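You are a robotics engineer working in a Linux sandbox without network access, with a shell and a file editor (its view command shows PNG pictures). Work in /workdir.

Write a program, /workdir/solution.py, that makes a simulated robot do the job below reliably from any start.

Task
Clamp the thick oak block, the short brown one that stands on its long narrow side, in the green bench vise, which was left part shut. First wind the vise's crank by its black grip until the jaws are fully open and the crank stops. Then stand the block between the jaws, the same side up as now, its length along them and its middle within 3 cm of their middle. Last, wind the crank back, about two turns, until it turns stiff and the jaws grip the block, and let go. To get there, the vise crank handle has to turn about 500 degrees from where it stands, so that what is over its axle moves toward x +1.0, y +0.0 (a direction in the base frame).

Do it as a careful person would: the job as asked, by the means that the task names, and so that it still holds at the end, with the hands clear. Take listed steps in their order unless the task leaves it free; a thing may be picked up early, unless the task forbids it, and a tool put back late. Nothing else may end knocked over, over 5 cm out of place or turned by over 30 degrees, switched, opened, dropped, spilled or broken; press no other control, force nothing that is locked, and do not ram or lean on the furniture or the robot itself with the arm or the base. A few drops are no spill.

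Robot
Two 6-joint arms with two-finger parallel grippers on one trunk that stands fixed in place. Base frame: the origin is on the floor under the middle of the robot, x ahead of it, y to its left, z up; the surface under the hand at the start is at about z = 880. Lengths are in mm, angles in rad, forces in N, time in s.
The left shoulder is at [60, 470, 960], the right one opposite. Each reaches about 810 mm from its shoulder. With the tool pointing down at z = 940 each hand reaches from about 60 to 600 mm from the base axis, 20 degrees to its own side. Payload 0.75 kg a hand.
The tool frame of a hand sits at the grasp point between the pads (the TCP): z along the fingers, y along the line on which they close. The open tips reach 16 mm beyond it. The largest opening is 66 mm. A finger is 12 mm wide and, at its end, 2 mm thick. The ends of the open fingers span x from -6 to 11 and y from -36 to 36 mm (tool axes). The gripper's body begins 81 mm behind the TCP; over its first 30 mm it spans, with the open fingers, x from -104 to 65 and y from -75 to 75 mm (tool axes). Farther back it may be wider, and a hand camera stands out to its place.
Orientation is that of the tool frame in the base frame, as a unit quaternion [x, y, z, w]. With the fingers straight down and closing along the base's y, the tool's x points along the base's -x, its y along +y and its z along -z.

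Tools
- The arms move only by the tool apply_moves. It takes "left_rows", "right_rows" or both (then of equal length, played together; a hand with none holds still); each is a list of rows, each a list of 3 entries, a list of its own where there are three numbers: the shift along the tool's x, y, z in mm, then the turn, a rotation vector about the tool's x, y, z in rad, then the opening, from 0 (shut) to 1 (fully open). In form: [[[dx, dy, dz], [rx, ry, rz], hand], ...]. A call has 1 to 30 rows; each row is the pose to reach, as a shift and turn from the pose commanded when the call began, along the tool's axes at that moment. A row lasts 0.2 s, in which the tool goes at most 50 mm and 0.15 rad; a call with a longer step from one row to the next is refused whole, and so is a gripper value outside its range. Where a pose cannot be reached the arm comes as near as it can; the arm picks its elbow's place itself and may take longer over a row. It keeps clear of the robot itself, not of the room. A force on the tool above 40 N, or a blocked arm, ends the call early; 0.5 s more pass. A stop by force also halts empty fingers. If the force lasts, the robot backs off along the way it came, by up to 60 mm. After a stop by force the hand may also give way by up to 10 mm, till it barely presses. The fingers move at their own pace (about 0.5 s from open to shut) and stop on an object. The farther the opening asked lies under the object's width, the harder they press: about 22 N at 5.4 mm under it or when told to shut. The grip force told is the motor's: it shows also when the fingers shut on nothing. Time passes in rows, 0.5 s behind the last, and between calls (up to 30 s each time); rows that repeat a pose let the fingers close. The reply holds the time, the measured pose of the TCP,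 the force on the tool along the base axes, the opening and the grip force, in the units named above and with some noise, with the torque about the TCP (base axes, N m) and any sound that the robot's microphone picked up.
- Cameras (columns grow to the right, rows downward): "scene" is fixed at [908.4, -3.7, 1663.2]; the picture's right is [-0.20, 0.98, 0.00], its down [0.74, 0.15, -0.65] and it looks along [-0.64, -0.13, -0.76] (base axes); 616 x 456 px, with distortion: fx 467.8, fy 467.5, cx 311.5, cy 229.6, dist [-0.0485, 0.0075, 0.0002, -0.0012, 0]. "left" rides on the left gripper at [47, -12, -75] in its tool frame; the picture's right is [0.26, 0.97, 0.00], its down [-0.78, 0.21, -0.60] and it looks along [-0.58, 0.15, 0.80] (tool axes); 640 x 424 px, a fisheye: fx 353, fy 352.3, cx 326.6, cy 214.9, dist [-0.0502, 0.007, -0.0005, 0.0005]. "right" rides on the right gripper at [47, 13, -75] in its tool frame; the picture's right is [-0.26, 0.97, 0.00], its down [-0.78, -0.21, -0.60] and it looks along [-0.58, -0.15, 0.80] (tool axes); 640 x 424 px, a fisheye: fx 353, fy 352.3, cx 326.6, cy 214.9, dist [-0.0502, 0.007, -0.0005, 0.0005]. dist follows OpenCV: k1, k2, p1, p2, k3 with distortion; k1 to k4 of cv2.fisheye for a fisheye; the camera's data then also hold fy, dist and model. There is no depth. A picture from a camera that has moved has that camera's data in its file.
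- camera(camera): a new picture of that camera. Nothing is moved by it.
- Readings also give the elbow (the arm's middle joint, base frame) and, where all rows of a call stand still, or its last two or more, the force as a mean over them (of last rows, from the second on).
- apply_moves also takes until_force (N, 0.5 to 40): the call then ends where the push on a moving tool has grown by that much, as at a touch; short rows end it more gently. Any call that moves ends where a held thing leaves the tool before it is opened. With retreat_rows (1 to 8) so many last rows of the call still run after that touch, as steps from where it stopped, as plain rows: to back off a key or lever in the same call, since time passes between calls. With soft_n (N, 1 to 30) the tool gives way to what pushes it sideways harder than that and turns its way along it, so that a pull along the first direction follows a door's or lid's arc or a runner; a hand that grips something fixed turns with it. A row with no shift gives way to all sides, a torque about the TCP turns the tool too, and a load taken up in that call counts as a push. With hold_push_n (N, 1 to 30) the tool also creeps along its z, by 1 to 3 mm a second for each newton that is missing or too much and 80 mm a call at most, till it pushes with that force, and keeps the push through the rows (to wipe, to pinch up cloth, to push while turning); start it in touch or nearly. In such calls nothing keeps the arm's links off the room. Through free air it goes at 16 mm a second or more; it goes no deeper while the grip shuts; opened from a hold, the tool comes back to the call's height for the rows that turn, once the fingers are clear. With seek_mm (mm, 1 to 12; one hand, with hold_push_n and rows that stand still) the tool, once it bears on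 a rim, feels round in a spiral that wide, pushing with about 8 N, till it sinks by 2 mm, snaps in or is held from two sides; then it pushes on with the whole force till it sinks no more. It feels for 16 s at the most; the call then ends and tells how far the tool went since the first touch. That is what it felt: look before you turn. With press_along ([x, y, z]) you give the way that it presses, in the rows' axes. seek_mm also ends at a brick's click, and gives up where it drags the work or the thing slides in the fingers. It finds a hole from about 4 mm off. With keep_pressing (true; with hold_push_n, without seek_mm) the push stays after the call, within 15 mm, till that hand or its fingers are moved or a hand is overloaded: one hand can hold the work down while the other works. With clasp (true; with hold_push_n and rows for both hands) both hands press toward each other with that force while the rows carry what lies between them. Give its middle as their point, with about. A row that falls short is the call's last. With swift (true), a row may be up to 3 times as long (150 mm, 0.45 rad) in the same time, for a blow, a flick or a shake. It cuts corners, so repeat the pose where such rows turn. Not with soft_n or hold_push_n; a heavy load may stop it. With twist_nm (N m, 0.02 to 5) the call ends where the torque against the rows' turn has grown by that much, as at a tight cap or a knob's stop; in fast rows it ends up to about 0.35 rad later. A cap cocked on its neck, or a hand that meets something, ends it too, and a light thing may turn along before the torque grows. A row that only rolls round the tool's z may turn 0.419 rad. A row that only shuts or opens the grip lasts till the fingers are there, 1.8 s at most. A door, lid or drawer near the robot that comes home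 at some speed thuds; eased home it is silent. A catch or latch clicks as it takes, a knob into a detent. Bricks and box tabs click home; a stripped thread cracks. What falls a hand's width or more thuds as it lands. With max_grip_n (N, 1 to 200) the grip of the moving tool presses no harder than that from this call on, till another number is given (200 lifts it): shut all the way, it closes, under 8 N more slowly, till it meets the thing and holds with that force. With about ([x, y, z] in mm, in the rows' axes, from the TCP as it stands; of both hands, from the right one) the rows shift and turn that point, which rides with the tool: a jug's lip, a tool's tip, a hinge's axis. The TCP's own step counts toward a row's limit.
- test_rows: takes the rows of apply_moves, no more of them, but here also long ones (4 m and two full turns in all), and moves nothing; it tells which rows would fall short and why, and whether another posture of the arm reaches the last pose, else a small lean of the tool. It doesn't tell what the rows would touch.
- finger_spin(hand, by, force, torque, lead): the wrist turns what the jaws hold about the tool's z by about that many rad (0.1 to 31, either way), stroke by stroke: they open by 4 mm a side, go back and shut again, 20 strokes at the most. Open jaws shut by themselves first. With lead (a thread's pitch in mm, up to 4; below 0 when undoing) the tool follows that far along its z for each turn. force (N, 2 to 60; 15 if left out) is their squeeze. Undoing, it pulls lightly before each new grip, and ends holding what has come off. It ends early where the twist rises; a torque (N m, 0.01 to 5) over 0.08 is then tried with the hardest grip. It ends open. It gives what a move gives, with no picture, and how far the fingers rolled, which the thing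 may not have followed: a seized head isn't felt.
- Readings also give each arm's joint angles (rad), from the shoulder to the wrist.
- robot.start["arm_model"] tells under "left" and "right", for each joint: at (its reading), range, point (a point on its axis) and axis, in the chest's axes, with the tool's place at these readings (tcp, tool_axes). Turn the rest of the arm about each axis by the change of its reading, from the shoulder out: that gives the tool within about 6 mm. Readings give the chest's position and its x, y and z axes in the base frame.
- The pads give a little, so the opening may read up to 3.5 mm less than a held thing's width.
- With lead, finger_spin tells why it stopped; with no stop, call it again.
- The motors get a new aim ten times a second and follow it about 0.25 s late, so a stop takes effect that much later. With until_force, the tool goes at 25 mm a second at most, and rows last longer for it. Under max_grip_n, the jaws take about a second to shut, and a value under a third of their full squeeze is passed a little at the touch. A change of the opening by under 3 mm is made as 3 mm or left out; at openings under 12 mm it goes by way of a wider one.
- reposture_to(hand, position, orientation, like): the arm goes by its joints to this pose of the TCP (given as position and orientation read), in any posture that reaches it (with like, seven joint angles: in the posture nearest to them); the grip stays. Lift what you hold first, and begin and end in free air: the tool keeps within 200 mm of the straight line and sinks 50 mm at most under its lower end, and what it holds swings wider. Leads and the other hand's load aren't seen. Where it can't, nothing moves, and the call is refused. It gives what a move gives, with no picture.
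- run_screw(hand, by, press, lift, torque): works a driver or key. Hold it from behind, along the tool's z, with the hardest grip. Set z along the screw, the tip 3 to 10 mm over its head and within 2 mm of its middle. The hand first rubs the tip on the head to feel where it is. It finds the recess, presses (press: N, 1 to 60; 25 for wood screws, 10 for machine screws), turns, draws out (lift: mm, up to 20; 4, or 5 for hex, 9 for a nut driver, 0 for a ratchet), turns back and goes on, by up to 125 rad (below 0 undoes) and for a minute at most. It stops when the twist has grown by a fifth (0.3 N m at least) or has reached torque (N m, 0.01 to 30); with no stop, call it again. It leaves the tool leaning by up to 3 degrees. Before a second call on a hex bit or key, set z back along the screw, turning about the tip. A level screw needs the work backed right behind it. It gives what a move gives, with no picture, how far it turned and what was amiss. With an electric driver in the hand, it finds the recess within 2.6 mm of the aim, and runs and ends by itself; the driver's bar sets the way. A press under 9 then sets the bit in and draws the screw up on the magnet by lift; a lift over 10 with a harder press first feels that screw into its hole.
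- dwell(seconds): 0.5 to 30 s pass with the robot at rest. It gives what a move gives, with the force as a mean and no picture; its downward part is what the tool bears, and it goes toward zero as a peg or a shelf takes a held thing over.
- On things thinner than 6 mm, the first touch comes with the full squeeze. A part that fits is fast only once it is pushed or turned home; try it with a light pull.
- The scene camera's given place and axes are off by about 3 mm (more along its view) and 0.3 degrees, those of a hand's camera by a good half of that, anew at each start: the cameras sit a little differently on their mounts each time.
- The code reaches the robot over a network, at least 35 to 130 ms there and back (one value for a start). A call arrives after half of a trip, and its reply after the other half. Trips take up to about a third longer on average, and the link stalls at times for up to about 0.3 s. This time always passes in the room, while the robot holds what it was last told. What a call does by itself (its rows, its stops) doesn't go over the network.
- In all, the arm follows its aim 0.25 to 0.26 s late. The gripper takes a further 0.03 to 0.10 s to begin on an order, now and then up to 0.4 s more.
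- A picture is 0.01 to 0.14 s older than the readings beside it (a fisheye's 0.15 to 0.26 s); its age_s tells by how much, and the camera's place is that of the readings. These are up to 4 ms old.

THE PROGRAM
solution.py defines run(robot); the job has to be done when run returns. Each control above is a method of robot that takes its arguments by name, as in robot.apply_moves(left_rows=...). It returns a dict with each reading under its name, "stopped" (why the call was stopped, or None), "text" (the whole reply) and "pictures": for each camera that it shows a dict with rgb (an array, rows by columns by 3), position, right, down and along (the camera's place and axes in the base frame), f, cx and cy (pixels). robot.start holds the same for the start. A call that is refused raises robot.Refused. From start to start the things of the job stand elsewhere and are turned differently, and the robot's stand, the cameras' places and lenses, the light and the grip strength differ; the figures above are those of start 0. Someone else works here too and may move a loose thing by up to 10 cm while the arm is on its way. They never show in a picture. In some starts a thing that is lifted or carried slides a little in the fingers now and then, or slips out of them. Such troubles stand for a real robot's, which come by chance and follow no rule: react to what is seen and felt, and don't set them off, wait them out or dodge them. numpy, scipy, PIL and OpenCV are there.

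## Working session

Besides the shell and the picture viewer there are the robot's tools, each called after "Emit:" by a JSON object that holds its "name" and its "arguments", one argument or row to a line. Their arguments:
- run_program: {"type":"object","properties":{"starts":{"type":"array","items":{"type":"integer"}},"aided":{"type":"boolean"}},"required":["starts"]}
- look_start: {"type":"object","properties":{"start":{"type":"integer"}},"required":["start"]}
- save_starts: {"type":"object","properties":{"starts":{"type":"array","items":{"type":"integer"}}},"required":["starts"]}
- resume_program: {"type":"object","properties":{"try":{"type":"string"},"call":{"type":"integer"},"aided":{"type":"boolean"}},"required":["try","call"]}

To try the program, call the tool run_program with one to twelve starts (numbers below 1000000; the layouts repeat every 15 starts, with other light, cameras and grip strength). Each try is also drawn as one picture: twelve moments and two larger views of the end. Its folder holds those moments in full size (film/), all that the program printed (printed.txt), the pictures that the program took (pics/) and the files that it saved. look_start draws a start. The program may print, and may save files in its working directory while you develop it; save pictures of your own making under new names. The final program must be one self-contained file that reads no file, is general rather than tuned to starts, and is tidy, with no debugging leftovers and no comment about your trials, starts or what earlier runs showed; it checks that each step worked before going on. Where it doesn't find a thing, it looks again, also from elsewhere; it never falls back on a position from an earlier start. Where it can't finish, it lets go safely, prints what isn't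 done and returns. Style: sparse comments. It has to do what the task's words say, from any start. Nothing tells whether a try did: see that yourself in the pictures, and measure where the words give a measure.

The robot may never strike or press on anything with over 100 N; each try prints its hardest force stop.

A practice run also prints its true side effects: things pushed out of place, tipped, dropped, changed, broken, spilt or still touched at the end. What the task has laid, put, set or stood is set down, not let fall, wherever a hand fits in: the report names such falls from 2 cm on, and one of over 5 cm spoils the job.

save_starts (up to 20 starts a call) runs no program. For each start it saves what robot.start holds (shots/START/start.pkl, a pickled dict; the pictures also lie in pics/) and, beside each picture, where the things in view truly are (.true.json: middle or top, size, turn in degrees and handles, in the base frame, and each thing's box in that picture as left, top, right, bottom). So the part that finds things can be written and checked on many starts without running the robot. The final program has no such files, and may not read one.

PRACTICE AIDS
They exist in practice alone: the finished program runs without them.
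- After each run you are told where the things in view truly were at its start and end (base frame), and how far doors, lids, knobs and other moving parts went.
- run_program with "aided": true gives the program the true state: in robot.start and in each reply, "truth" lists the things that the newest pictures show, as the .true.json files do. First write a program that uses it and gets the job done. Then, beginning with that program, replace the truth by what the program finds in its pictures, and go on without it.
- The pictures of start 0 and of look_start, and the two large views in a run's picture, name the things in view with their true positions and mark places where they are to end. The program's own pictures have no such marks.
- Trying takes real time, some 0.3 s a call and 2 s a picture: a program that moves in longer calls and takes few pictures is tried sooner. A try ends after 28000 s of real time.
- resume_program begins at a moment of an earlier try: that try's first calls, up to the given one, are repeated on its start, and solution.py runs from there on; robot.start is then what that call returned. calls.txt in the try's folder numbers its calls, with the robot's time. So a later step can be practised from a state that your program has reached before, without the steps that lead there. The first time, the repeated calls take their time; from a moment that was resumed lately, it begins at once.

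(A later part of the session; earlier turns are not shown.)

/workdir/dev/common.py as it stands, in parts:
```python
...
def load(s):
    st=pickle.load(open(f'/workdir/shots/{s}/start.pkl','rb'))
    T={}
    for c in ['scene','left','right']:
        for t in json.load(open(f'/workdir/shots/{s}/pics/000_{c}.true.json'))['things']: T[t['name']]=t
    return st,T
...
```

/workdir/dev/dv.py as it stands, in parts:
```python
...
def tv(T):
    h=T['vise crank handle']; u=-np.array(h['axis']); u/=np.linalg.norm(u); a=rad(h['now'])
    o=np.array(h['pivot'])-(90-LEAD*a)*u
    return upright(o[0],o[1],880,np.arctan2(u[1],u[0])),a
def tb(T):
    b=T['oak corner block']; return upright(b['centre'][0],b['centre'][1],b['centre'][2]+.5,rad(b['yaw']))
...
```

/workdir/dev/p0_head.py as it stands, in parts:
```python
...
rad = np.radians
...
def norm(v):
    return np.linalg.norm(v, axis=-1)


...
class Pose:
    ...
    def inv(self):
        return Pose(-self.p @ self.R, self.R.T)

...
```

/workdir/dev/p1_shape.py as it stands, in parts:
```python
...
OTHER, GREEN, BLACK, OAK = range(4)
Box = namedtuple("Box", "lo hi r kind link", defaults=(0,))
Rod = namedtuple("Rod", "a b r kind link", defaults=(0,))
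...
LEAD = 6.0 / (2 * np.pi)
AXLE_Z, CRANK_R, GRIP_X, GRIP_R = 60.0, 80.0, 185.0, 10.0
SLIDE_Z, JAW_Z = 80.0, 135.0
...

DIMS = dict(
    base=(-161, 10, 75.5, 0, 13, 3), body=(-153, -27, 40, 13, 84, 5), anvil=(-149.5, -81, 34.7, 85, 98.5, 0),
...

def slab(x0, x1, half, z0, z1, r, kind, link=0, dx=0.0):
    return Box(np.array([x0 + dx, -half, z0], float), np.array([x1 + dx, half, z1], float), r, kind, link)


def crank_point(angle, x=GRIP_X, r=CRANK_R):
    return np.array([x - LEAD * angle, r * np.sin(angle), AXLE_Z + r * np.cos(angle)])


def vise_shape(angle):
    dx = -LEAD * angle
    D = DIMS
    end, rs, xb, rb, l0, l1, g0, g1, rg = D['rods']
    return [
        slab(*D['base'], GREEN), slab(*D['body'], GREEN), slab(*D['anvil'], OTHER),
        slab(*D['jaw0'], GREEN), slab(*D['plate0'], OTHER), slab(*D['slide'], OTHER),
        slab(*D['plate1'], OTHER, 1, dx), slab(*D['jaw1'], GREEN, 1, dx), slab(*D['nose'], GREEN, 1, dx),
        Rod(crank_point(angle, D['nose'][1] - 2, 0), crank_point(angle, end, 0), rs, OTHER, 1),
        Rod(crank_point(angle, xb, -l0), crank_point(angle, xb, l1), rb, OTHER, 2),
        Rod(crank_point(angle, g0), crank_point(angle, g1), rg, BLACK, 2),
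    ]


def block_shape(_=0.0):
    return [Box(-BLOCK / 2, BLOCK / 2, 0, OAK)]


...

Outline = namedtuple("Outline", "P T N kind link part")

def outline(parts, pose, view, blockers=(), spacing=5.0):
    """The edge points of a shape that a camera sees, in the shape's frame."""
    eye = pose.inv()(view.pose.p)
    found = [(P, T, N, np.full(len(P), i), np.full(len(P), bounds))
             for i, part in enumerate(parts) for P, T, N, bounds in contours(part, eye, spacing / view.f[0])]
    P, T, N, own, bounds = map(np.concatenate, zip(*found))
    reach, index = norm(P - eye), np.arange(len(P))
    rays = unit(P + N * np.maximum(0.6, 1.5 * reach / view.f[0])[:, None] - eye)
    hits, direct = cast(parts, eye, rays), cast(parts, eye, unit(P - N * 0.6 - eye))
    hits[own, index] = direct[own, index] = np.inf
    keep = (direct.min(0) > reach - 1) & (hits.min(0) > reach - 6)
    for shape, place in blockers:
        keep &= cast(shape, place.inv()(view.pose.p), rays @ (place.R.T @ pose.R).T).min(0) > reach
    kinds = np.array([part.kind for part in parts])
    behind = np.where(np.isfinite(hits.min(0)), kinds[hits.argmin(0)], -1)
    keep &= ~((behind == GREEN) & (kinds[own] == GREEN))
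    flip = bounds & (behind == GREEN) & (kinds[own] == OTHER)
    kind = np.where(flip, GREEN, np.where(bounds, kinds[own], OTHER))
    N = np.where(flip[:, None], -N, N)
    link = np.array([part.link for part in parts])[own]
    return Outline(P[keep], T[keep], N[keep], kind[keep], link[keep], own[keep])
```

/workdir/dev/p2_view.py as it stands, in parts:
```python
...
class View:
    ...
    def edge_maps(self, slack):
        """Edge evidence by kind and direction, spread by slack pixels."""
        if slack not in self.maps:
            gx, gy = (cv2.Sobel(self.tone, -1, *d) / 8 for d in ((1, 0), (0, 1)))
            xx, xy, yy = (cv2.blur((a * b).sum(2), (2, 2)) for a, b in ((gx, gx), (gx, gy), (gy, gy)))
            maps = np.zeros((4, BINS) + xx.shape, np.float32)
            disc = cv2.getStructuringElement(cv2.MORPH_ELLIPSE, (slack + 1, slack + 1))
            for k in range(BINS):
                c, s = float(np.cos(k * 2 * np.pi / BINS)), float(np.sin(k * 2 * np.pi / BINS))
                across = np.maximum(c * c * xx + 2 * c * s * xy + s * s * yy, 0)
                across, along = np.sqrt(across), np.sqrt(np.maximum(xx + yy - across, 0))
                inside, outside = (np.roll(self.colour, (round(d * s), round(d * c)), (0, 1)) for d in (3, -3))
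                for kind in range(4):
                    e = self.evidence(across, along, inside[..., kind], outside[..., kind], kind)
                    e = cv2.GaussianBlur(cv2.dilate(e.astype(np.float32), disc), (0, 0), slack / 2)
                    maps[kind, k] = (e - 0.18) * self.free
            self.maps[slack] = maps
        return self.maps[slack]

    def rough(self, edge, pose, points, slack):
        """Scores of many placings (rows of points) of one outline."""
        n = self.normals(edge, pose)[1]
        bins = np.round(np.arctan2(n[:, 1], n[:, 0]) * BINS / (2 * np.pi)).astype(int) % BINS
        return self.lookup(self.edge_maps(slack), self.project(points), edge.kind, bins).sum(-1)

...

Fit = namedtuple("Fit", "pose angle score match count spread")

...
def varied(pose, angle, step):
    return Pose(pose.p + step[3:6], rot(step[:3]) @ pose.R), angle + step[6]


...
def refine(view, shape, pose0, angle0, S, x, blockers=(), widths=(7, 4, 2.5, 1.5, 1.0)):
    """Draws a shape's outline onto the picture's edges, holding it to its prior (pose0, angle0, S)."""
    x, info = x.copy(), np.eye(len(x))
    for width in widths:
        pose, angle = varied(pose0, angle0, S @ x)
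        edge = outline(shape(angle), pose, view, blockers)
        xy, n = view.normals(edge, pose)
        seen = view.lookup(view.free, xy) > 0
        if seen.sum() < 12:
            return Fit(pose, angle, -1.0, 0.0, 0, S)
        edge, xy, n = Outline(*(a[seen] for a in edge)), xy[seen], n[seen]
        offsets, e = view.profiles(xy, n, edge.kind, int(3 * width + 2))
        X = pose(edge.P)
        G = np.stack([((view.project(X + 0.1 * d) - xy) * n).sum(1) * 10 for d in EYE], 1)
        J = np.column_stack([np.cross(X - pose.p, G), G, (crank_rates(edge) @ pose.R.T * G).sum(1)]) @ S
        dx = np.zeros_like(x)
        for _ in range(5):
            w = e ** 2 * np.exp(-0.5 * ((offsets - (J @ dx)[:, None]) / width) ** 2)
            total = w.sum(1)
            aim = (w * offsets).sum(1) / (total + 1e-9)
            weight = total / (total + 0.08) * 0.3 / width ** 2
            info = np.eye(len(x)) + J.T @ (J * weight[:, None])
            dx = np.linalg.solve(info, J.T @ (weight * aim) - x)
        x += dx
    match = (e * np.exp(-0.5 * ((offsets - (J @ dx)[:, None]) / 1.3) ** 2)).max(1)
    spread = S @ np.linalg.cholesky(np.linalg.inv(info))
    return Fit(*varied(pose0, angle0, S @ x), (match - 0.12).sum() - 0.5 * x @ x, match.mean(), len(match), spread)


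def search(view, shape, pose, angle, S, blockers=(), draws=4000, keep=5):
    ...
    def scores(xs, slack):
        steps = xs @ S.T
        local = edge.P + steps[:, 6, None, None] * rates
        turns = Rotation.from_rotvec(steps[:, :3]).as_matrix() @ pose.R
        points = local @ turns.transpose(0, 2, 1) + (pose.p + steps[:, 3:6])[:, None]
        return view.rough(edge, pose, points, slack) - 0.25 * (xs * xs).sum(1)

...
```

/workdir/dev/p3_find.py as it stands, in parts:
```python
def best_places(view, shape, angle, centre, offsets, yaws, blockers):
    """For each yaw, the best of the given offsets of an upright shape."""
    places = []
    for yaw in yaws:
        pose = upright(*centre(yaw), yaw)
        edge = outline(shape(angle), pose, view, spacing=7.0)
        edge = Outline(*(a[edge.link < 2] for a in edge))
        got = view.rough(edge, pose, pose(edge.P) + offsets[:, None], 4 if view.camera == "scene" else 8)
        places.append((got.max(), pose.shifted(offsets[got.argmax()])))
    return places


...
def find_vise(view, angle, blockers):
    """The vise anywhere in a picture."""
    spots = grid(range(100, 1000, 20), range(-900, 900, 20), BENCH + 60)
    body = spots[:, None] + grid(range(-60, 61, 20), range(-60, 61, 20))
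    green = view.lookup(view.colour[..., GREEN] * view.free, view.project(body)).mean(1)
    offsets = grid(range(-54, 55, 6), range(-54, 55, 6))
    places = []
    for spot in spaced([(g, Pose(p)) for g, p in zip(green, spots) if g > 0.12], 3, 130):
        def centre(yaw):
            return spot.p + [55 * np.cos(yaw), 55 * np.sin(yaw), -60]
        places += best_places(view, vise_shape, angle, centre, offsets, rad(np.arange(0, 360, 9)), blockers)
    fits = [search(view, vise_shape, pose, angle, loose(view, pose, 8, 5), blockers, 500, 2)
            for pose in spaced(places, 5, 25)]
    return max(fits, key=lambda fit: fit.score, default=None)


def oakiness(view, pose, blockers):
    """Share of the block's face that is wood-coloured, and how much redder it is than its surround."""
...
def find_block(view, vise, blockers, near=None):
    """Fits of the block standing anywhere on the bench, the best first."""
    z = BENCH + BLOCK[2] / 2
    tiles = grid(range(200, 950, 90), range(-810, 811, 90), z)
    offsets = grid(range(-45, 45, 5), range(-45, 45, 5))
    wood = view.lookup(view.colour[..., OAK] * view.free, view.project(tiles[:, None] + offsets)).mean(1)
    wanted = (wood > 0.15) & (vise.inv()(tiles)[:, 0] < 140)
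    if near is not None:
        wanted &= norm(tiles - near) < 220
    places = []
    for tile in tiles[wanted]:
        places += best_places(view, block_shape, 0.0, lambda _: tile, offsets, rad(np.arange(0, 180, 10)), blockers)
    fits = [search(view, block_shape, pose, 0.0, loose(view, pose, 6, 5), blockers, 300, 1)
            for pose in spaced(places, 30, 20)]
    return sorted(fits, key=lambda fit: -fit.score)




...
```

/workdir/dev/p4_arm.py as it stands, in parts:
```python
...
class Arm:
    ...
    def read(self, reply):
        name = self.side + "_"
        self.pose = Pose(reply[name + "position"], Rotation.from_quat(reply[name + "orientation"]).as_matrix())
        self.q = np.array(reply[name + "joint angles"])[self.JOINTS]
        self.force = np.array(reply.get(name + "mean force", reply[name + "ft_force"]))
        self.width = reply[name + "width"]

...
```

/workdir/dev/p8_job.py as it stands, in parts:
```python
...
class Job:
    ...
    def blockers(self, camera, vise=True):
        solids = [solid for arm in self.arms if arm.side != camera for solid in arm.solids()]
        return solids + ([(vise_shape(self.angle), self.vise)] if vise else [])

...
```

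View /workdir/pics/m.png

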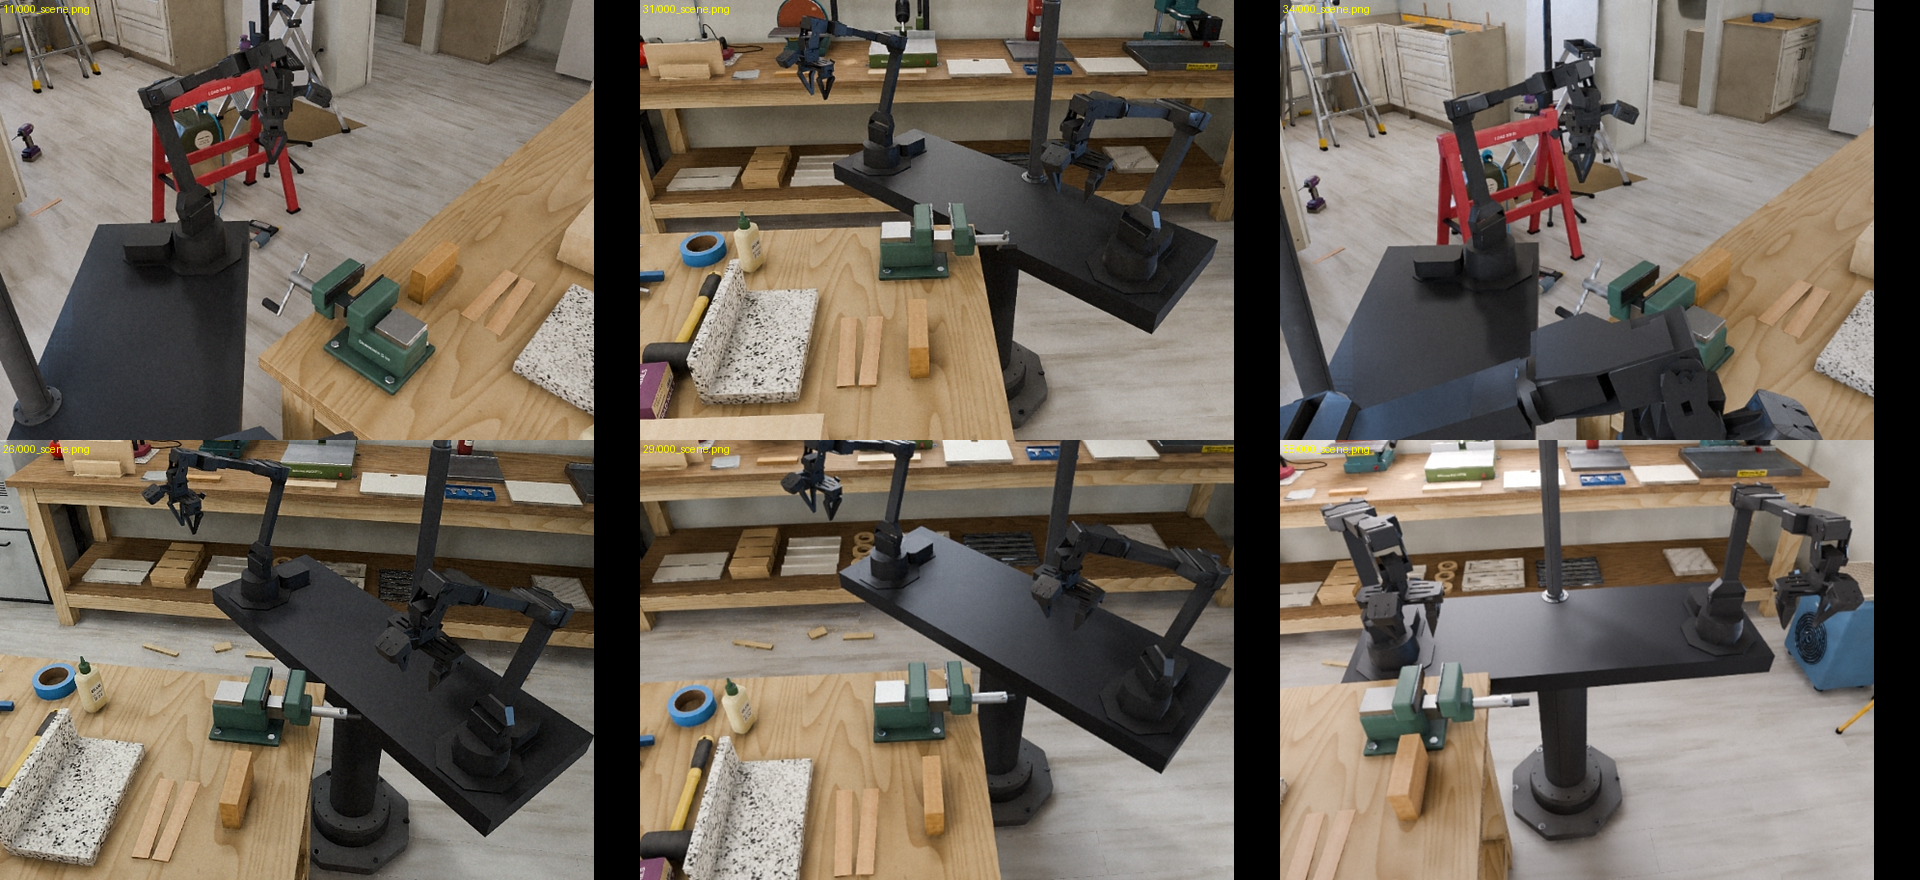

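```bash
cd /workdir/dev; cp -r /workdir/dev /workdir/dev_bak2; python3 - <<'E'
import re
def sub(f,a,b,n=1):
    s=open(f).read(); assert a in s,(f,a); open(f,'w').write(s.replace(a,b) if n==0 else s.replace(a,b,n))
# tidy the vise shape
s=open('p1_shape.py').read()
i=s.index('DIMS = dict('); j=s.index('def slab(')
s=s[:i]+'\n'+s[j:]
i=s.index('def vise_shape('); j=s.index('def block_shape(')
s=s[:i]+'''def vise_shape(angle):
    """Base, body, anvil, fixed jaw, slide, moving jaw, spindle, crank bar and grip."""
    dx = -LEAD * angle
    return [
        slab(-161, 10, 75.5, 0, 13, 3, GREEN), slab(-153, -27, 40, 13, 84, 5, GREEN),
        slab(-149.5, -81, 34.7, 85, 98.5),
        slab(-70, -29.5, 60, 86, 134.5, 6, GREEN), slab(-29.7, -25.3, 59.7, 104.5, 134),
        slab(-27, 35, 20, 41, 79),
        slab(25.3 + dx, 29.7 + dx, 59.7, 104.5, 134, 0, OTHER, 1), slab(29 + dx, 65 + dx, 60, 86, 134.5, 6, GREEN, 1),
        slab(35 + dx, 87.5 + dx, 28, 30, 89, 8, GREEN, 1),
        Rod(crank_point(angle, 85.5, 0), crank_point(angle, 168.8, 0), 13, OTHER, 1),
        Rod(crank_point(angle, 158.2, -60), crank_point(angle, 158.2, 88), 5, OTHER, 2),
        Rod(crank_point(angle, 159), crank_point(angle, 204), 10, BLACK, 2),
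    ]


'''+s[j:]
s=s.replace('''def slab(x0, x1, half, z0, z1, r, kind, link=0, dx=0.0):
    return Box(np.array([x0 + dx, -half, z0], float), np.array([x1 + dx, half, z1], float), r, kind, link)''','''def slab(x0, x1, half, z0, z1, r=0, kind=OTHER, link=0):
    return Box(np.array([x0, -half, z0], float), np.array([x1, half, z1], float), r, kind, link)''')
s=s.replace('AXLE_Z, CRANK_R, GRIP_X, GRIP_R = 60.0, 80.0, 185.0, 10.0','AXLE_Z, CRANK_R, GRIP_X = 60.0, 80.0, 185.0')
s=s.replace('"P T N kind link part"','"P T N kind link part piece"')
s=s.replace('''    P, T, N, own, bounds = map(np.concatenate, zip(*found))
''','''    P, T, N, own, bounds = map(np.concatenate, zip(*found))
    piece = np.repeat(np.arange(len(found)), [len(item[0]) for item in found])
''')
s=s.replace('return Outline(P[keep], T[keep], N[keep], kind[keep], link[keep], own[keep])','return Outline(*(a[keep] for a in (P, T, N, kind, link, own, piece)))')
s+='''
def cover(edge, evidence):
    """Evidence summed so that every edge counts alike and no strong one stands in for a missing one."""
    member = edge.piece[:, None] == np.unique(edge.piece)
    member = member[:, member.sum(0) > 1]
    return (np.minimum(evidence @ (member / member.sum(0)), 0.5) - 0.2).sum(-1)


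'''
open('p1_shape.py','w').write(s.replace('\n\n\ndef cover','\n\ndef cover').replace('piece)))\n\ndef cover','piece)))\n\n\ndef cover'))
sub('p2_view.py','''        """Scores of many placings (rows of points) of one outline."""''','''        """Evidence at each point of many placings (rows of points) of one outline."""''')
sub('p2_view.py','edge.kind, bins).sum(-1)','edge.kind, bins)')
sub('p2_view.py','maps[kind, k] = (e - 0.18) * self.free','maps[kind, k] = np.where(self.free, e, 0.18)')
sub('p2_view.py','return view.rough(edge, pose, points, slack) - 0.25','return (view.rough(edge, pose, points, slack) - 0.18).sum(1) - 0.25')
sub('p2_view.py','"pose angle score match count spread"','"pose angle score match cover count spread"')
sub('p2_view.py','-1.0, 0.0, 0, S)','-1.0, 0.0, 0.0, 0, S)',0)
sub('p2_view.py','''    return Fit(*varied(pose0, angle0, S @ x), (match - 0.12).sum() - 0.5 * x @ x, match.mean(), len(match), spread)''','''    score = (match - 0.12).sum() - 0.5 * x @ x
    return Fit(*varied(pose0, angle0, S @ x), score, match.mean(), cover(edge, match), len(match), spread)''')
sub('p3_find.py','def best_places(view, shape, angle, centre, offsets, yaws, blockers):','def best_places(view, shape, angle, centre, offsets, yaws):')
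sub('p3_find.py','''        got = view.rough(edge, pose, pose(edge.P) + offsets[:, None], 4 if view.camera == "scene" else 8)
''','''        got = view.rough(edge, pose, pose(edge.P) + offsets[:, None], 4 if view.camera == "scene" else 8)
        got = cover(edge, got) if shape is block_shape else (got - 0.18).sum(1)
''')
sub('p3_find.py','rad(np.arange(0, 360, 9)), blockers)','rad(np.arange(0, 360, 9)))')
sub('p3_find.py','rad(np.arange(0, 180, 10)), blockers)','rad(np.arange(0, 180, 10)))')
sub('p3_find.py','return sorted(fits, key=lambda fit: -fit.score)','return sorted(fits, key=lambda fit: -fit.cover - fit.score / 60)')
E
cat > t16.py <<'E'
from dv import *
class Rb: pass
np.set_printoptions(precision=2)
for s in map(int,sys.argv[1:]):
    st,T=load(s); V,a=tv(T); B=tb(T); rb=Rb(); rb.start=st; j=Job(rb); v=View(st['pictures']['scene'],'scene')
    f=find_vise(v,a,j.blockers('scene',False)); j.vise=f.pose; bl=j.blockers('scene'); t=time.time()
    fs=[g for g in find_block(v,f.pose,bl) if g.count>12 and oakiness(v,g.pose,bl)[0]>.6]; Bs=f.pose*V.inv()*B
    good=[(i,g) for i,g in enumerate(fs) if norm(g.pose.p-Bs.p)<22][:1]; bad=[(i,g) for i,g in enumerate(fs) if norm(g.pose.p-Bs.p)>40][:1]
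    print(s,'' if good else 'MISS',*['#%d %s c %.2f m %.2f n %d |'%(i,(g.pose.p-Bs.p).round(),g.cover,g.match,g.count) for i,g in good+bad],'%.1f'%(time.time()-t),flush=True)
E
OMP_NUM_THREADS=1 python3 t16.py $(seq 0 19) > a.txt & OMP_NUM_THREADS=1 python3 t16.py $(seq 20 39) > b.txt; wait; cat a.txt b.txt
```

```text
0  #0 [ 0. -1.  0.] c 1.97 m 0.53 n 67 | #2 [-90. 126.   0.] c 1.02 m 0.39 n 65 | 2.5
1 MISS #0 [-241. -499.   -1.] c 1.24 m 0.44 n 39 | 3.4
2  #0 [ 0.  2. -1.] c 1.68 m 0.47 n 59 | #1 [58.  6. -2.] c 0.66 m 0.30 n 63 | 2.5
3  #0 [-3. -2.  2.] c 1.02 m 0.33 n 38 | #1 [ 103. -162.   -1.] c 0.40 m 0.28 n 51 | 2.5
4  #0 [1. 1. 2.] c 1.97 m 0.54 n 53 | #3 [-419. -945.    6.] c 0.02 m 0.37 n 19 | 2.8
5  #0 [-0. -1. -1.] c 1.98 m 0.49 n 74 | #2 [-157.  102.   -3.] c 0.66 m 0.30 n 63 | 3.0
6  #0 [ 2. -2. -0.] c 2.21 m 0.54 n 65 | #2 [-16.  85.  -0.] c 0.86 m 0.20 n 66 | 2.9
7  #0 [ 1. -0.  2.] c 1.92 m 0.56 n 56 | #3 [-281. -120.    2.] c 0.39 m 0.23 n 34 | 2.7
8  #0 [1. 2. 2.] c 1.97 m 0.55 n 55 | #2 [ -4. 156.   0.] c 0.87 m 0.37 n 52 | 2.5
9  #0 [ 1. -0. -1.] c 2.22 m 0.52 n 70 | #3 [-43.  40.   2.] c 1.10 m 0.39 n 49 | 2.2
10  #0 [-0. -1.  1.] c 2.26 m 0.49 n 58 | #2 [-97. 119.   4.] c 1.06 m 0.38 n 57 | 3.0
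11  #0 [ -3. -11.   8.] c 1.78 m 0.41 n 53 | #2 [-248. -311.   10.] c 0.57 m 0.36 n 62 | 3.1
12  #0 [ 1. -0. -0.] c 2.28 m 0.53 n 70 | #2 [-70.   7.   5.] c 0.63 m 0.29 n 75 | 2.7
13  #0 [-0.  1. -0.] c 1.94 m 0.46 n 71 | #2 [-166.   30.    2.] c 0.80 m 0.25 n 71 | 3.1
14  #0 [-1. -4.  1.] c 1.57 m 0.37 n 48 | #3 [-251. -324.   -3.] c 0.19 m 0.24 n 70 | 2.8
15  #0 [ 1. -1. -1.] c 2.14 m 0.54 n 63 | #2 [56. 51. -0.] c 1.11 m 0.20 n 68 | 2.8
16  #0 [ 4.  5. -8.] c 2.02 m 0.51 n 48 | #3 [-328. -371.   -0.] c 0.52 m 0.20 n 70 | 3.0
17  #0 [ 2. -1.  0.] c 2.12 m 0.54 n 57 | #2 [-190.  120.    3.] c 0.90 m 0.37 n 53 | 3.1
18 MISS #0 [-297.  117.   -2.] c 0.41 m 0.30 n 64 | 1.8
19  #0 [ 2. -0.  2.] c 1.93 m 0.52 n 60 | #2 [ -238. -1076.     8.] c 0.75 m 0.42 n 39 | 3.2
20  #0 [ 0. -1. -2.] c 2.03 m 0.48 n 74 | #2 [-150.  103.   -0.] c 0.60 m 0.29 n 65 | 2.6
21  #0 [-0. -0.  1.] c 1.97 m 0.44 n 68 | #2 [-143.  143.    3.] c 0.72 m 0.34 n 59 | 2.5
22  #0 [ 2. -0. -0.] c 2.31 m 0.55 n 66 | #3 [-24.  38.   2.] c 0.87 m 0.38 n 48 | 2.7
23  #0 [ 0. -1.  1.] c 1.67 m 0.53 n 51 | #3 [-282. -157.   -2.] c 0.55 m 0.29 n 47 | 2.7
24  #0 [ 1. -1.  3.] c 1.59 m 0.52 n 57 | #2 [  18. -171.    2.] c 0.58 m 0.44 n 24 | 2.2
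25  #0 [-1. -1. -3.] c 1.93 m 0.48 n 87 | #2 [-91. 132.  -2.] c 0.74 m 0.31 n 81 | 2.8
26  #0 [-1. -0.  1.] c 2.32 m 0.52 n 54 | #1 [  55. -944.    7.] c 1.39 m 0.52 n 30 | 3.8
27  #0 [-1. -0.  1.] c 1.47 m 0.39 n 80 | #2 [-34. 200.   2.] c 0.51 m 0.19 n 83 | 3.4
28  #0 [-1.  2. -5.] c 2.01 m 0.49 n 70 | #3 [-179.   98.    3.] c 0.53 m 0.43 n 43 | 3.1
29  #0 [ 2. -1. -0.] c 1.74 m 0.66 n 39 | #1 [179. -71.  -1.] c 1.14 m 0.40 n 56 | 3.7
30  #0 [ 1.  0. -1.] c 2.10 m 0.52 n 69 | #2 [-92.  70.   1.] c 0.85 m 0.25 n 71 | 2.8
31  #0 [3. 1. 1.] c 2.01 m 0.59 n 40 | #1 [76.  2. -3.] c 1.15 m 0.30 n 59 | 4.3
32  #0 [1. 2. 2.] c 1.83 m 0.42 n 55 | #2 [-224.  177.    2.] c 0.63 m 0.33 n 49 | 3.1
33  #0 [ 2. -0.  1.] c 2.07 m 0.62 n 64 | #2 [ -1. 138.  -0.] c 0.62 m 0.34 n 64 | 2.2
34  #0 [  1.  11. -10.] c 0.86 m 0.33 n 41 | #1 [ 204. -106.   -7.] c 0.15 m 0.25 n 48 | 2.6
35  #0 [ 3.  1. -1.] c 2.09 m 0.51 n 73 | #3 [-52. -50.  -1.] c 0.43 m 0.21 n 52 | 2.3
36  #0 [ 1. -1. -1.] c 1.86 m 0.52 n 66 | #2 [-159.  144.    0.] c 0.91 m 0.34 n 61 | 3.0
37  #0 [ 1.  0. -1.] c 2.29 m 0.54 n 66 | #4 [-80. 110.   1.] c 0.71 m 0.47 n 46 | 2.2
38  #0 [2. 1. 3.] c 1.94 m 0.55 n 57 | #2 [101. 164.   4.] c 1.01 m 0.43 n 63 | 2.3
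39  #0 [-5. -2. -4.] c 2.23 m 0.51 n 58 | #3 [ 78. 159.  -5.] c 1.00 m 0.39 n 63 | 3.0
```

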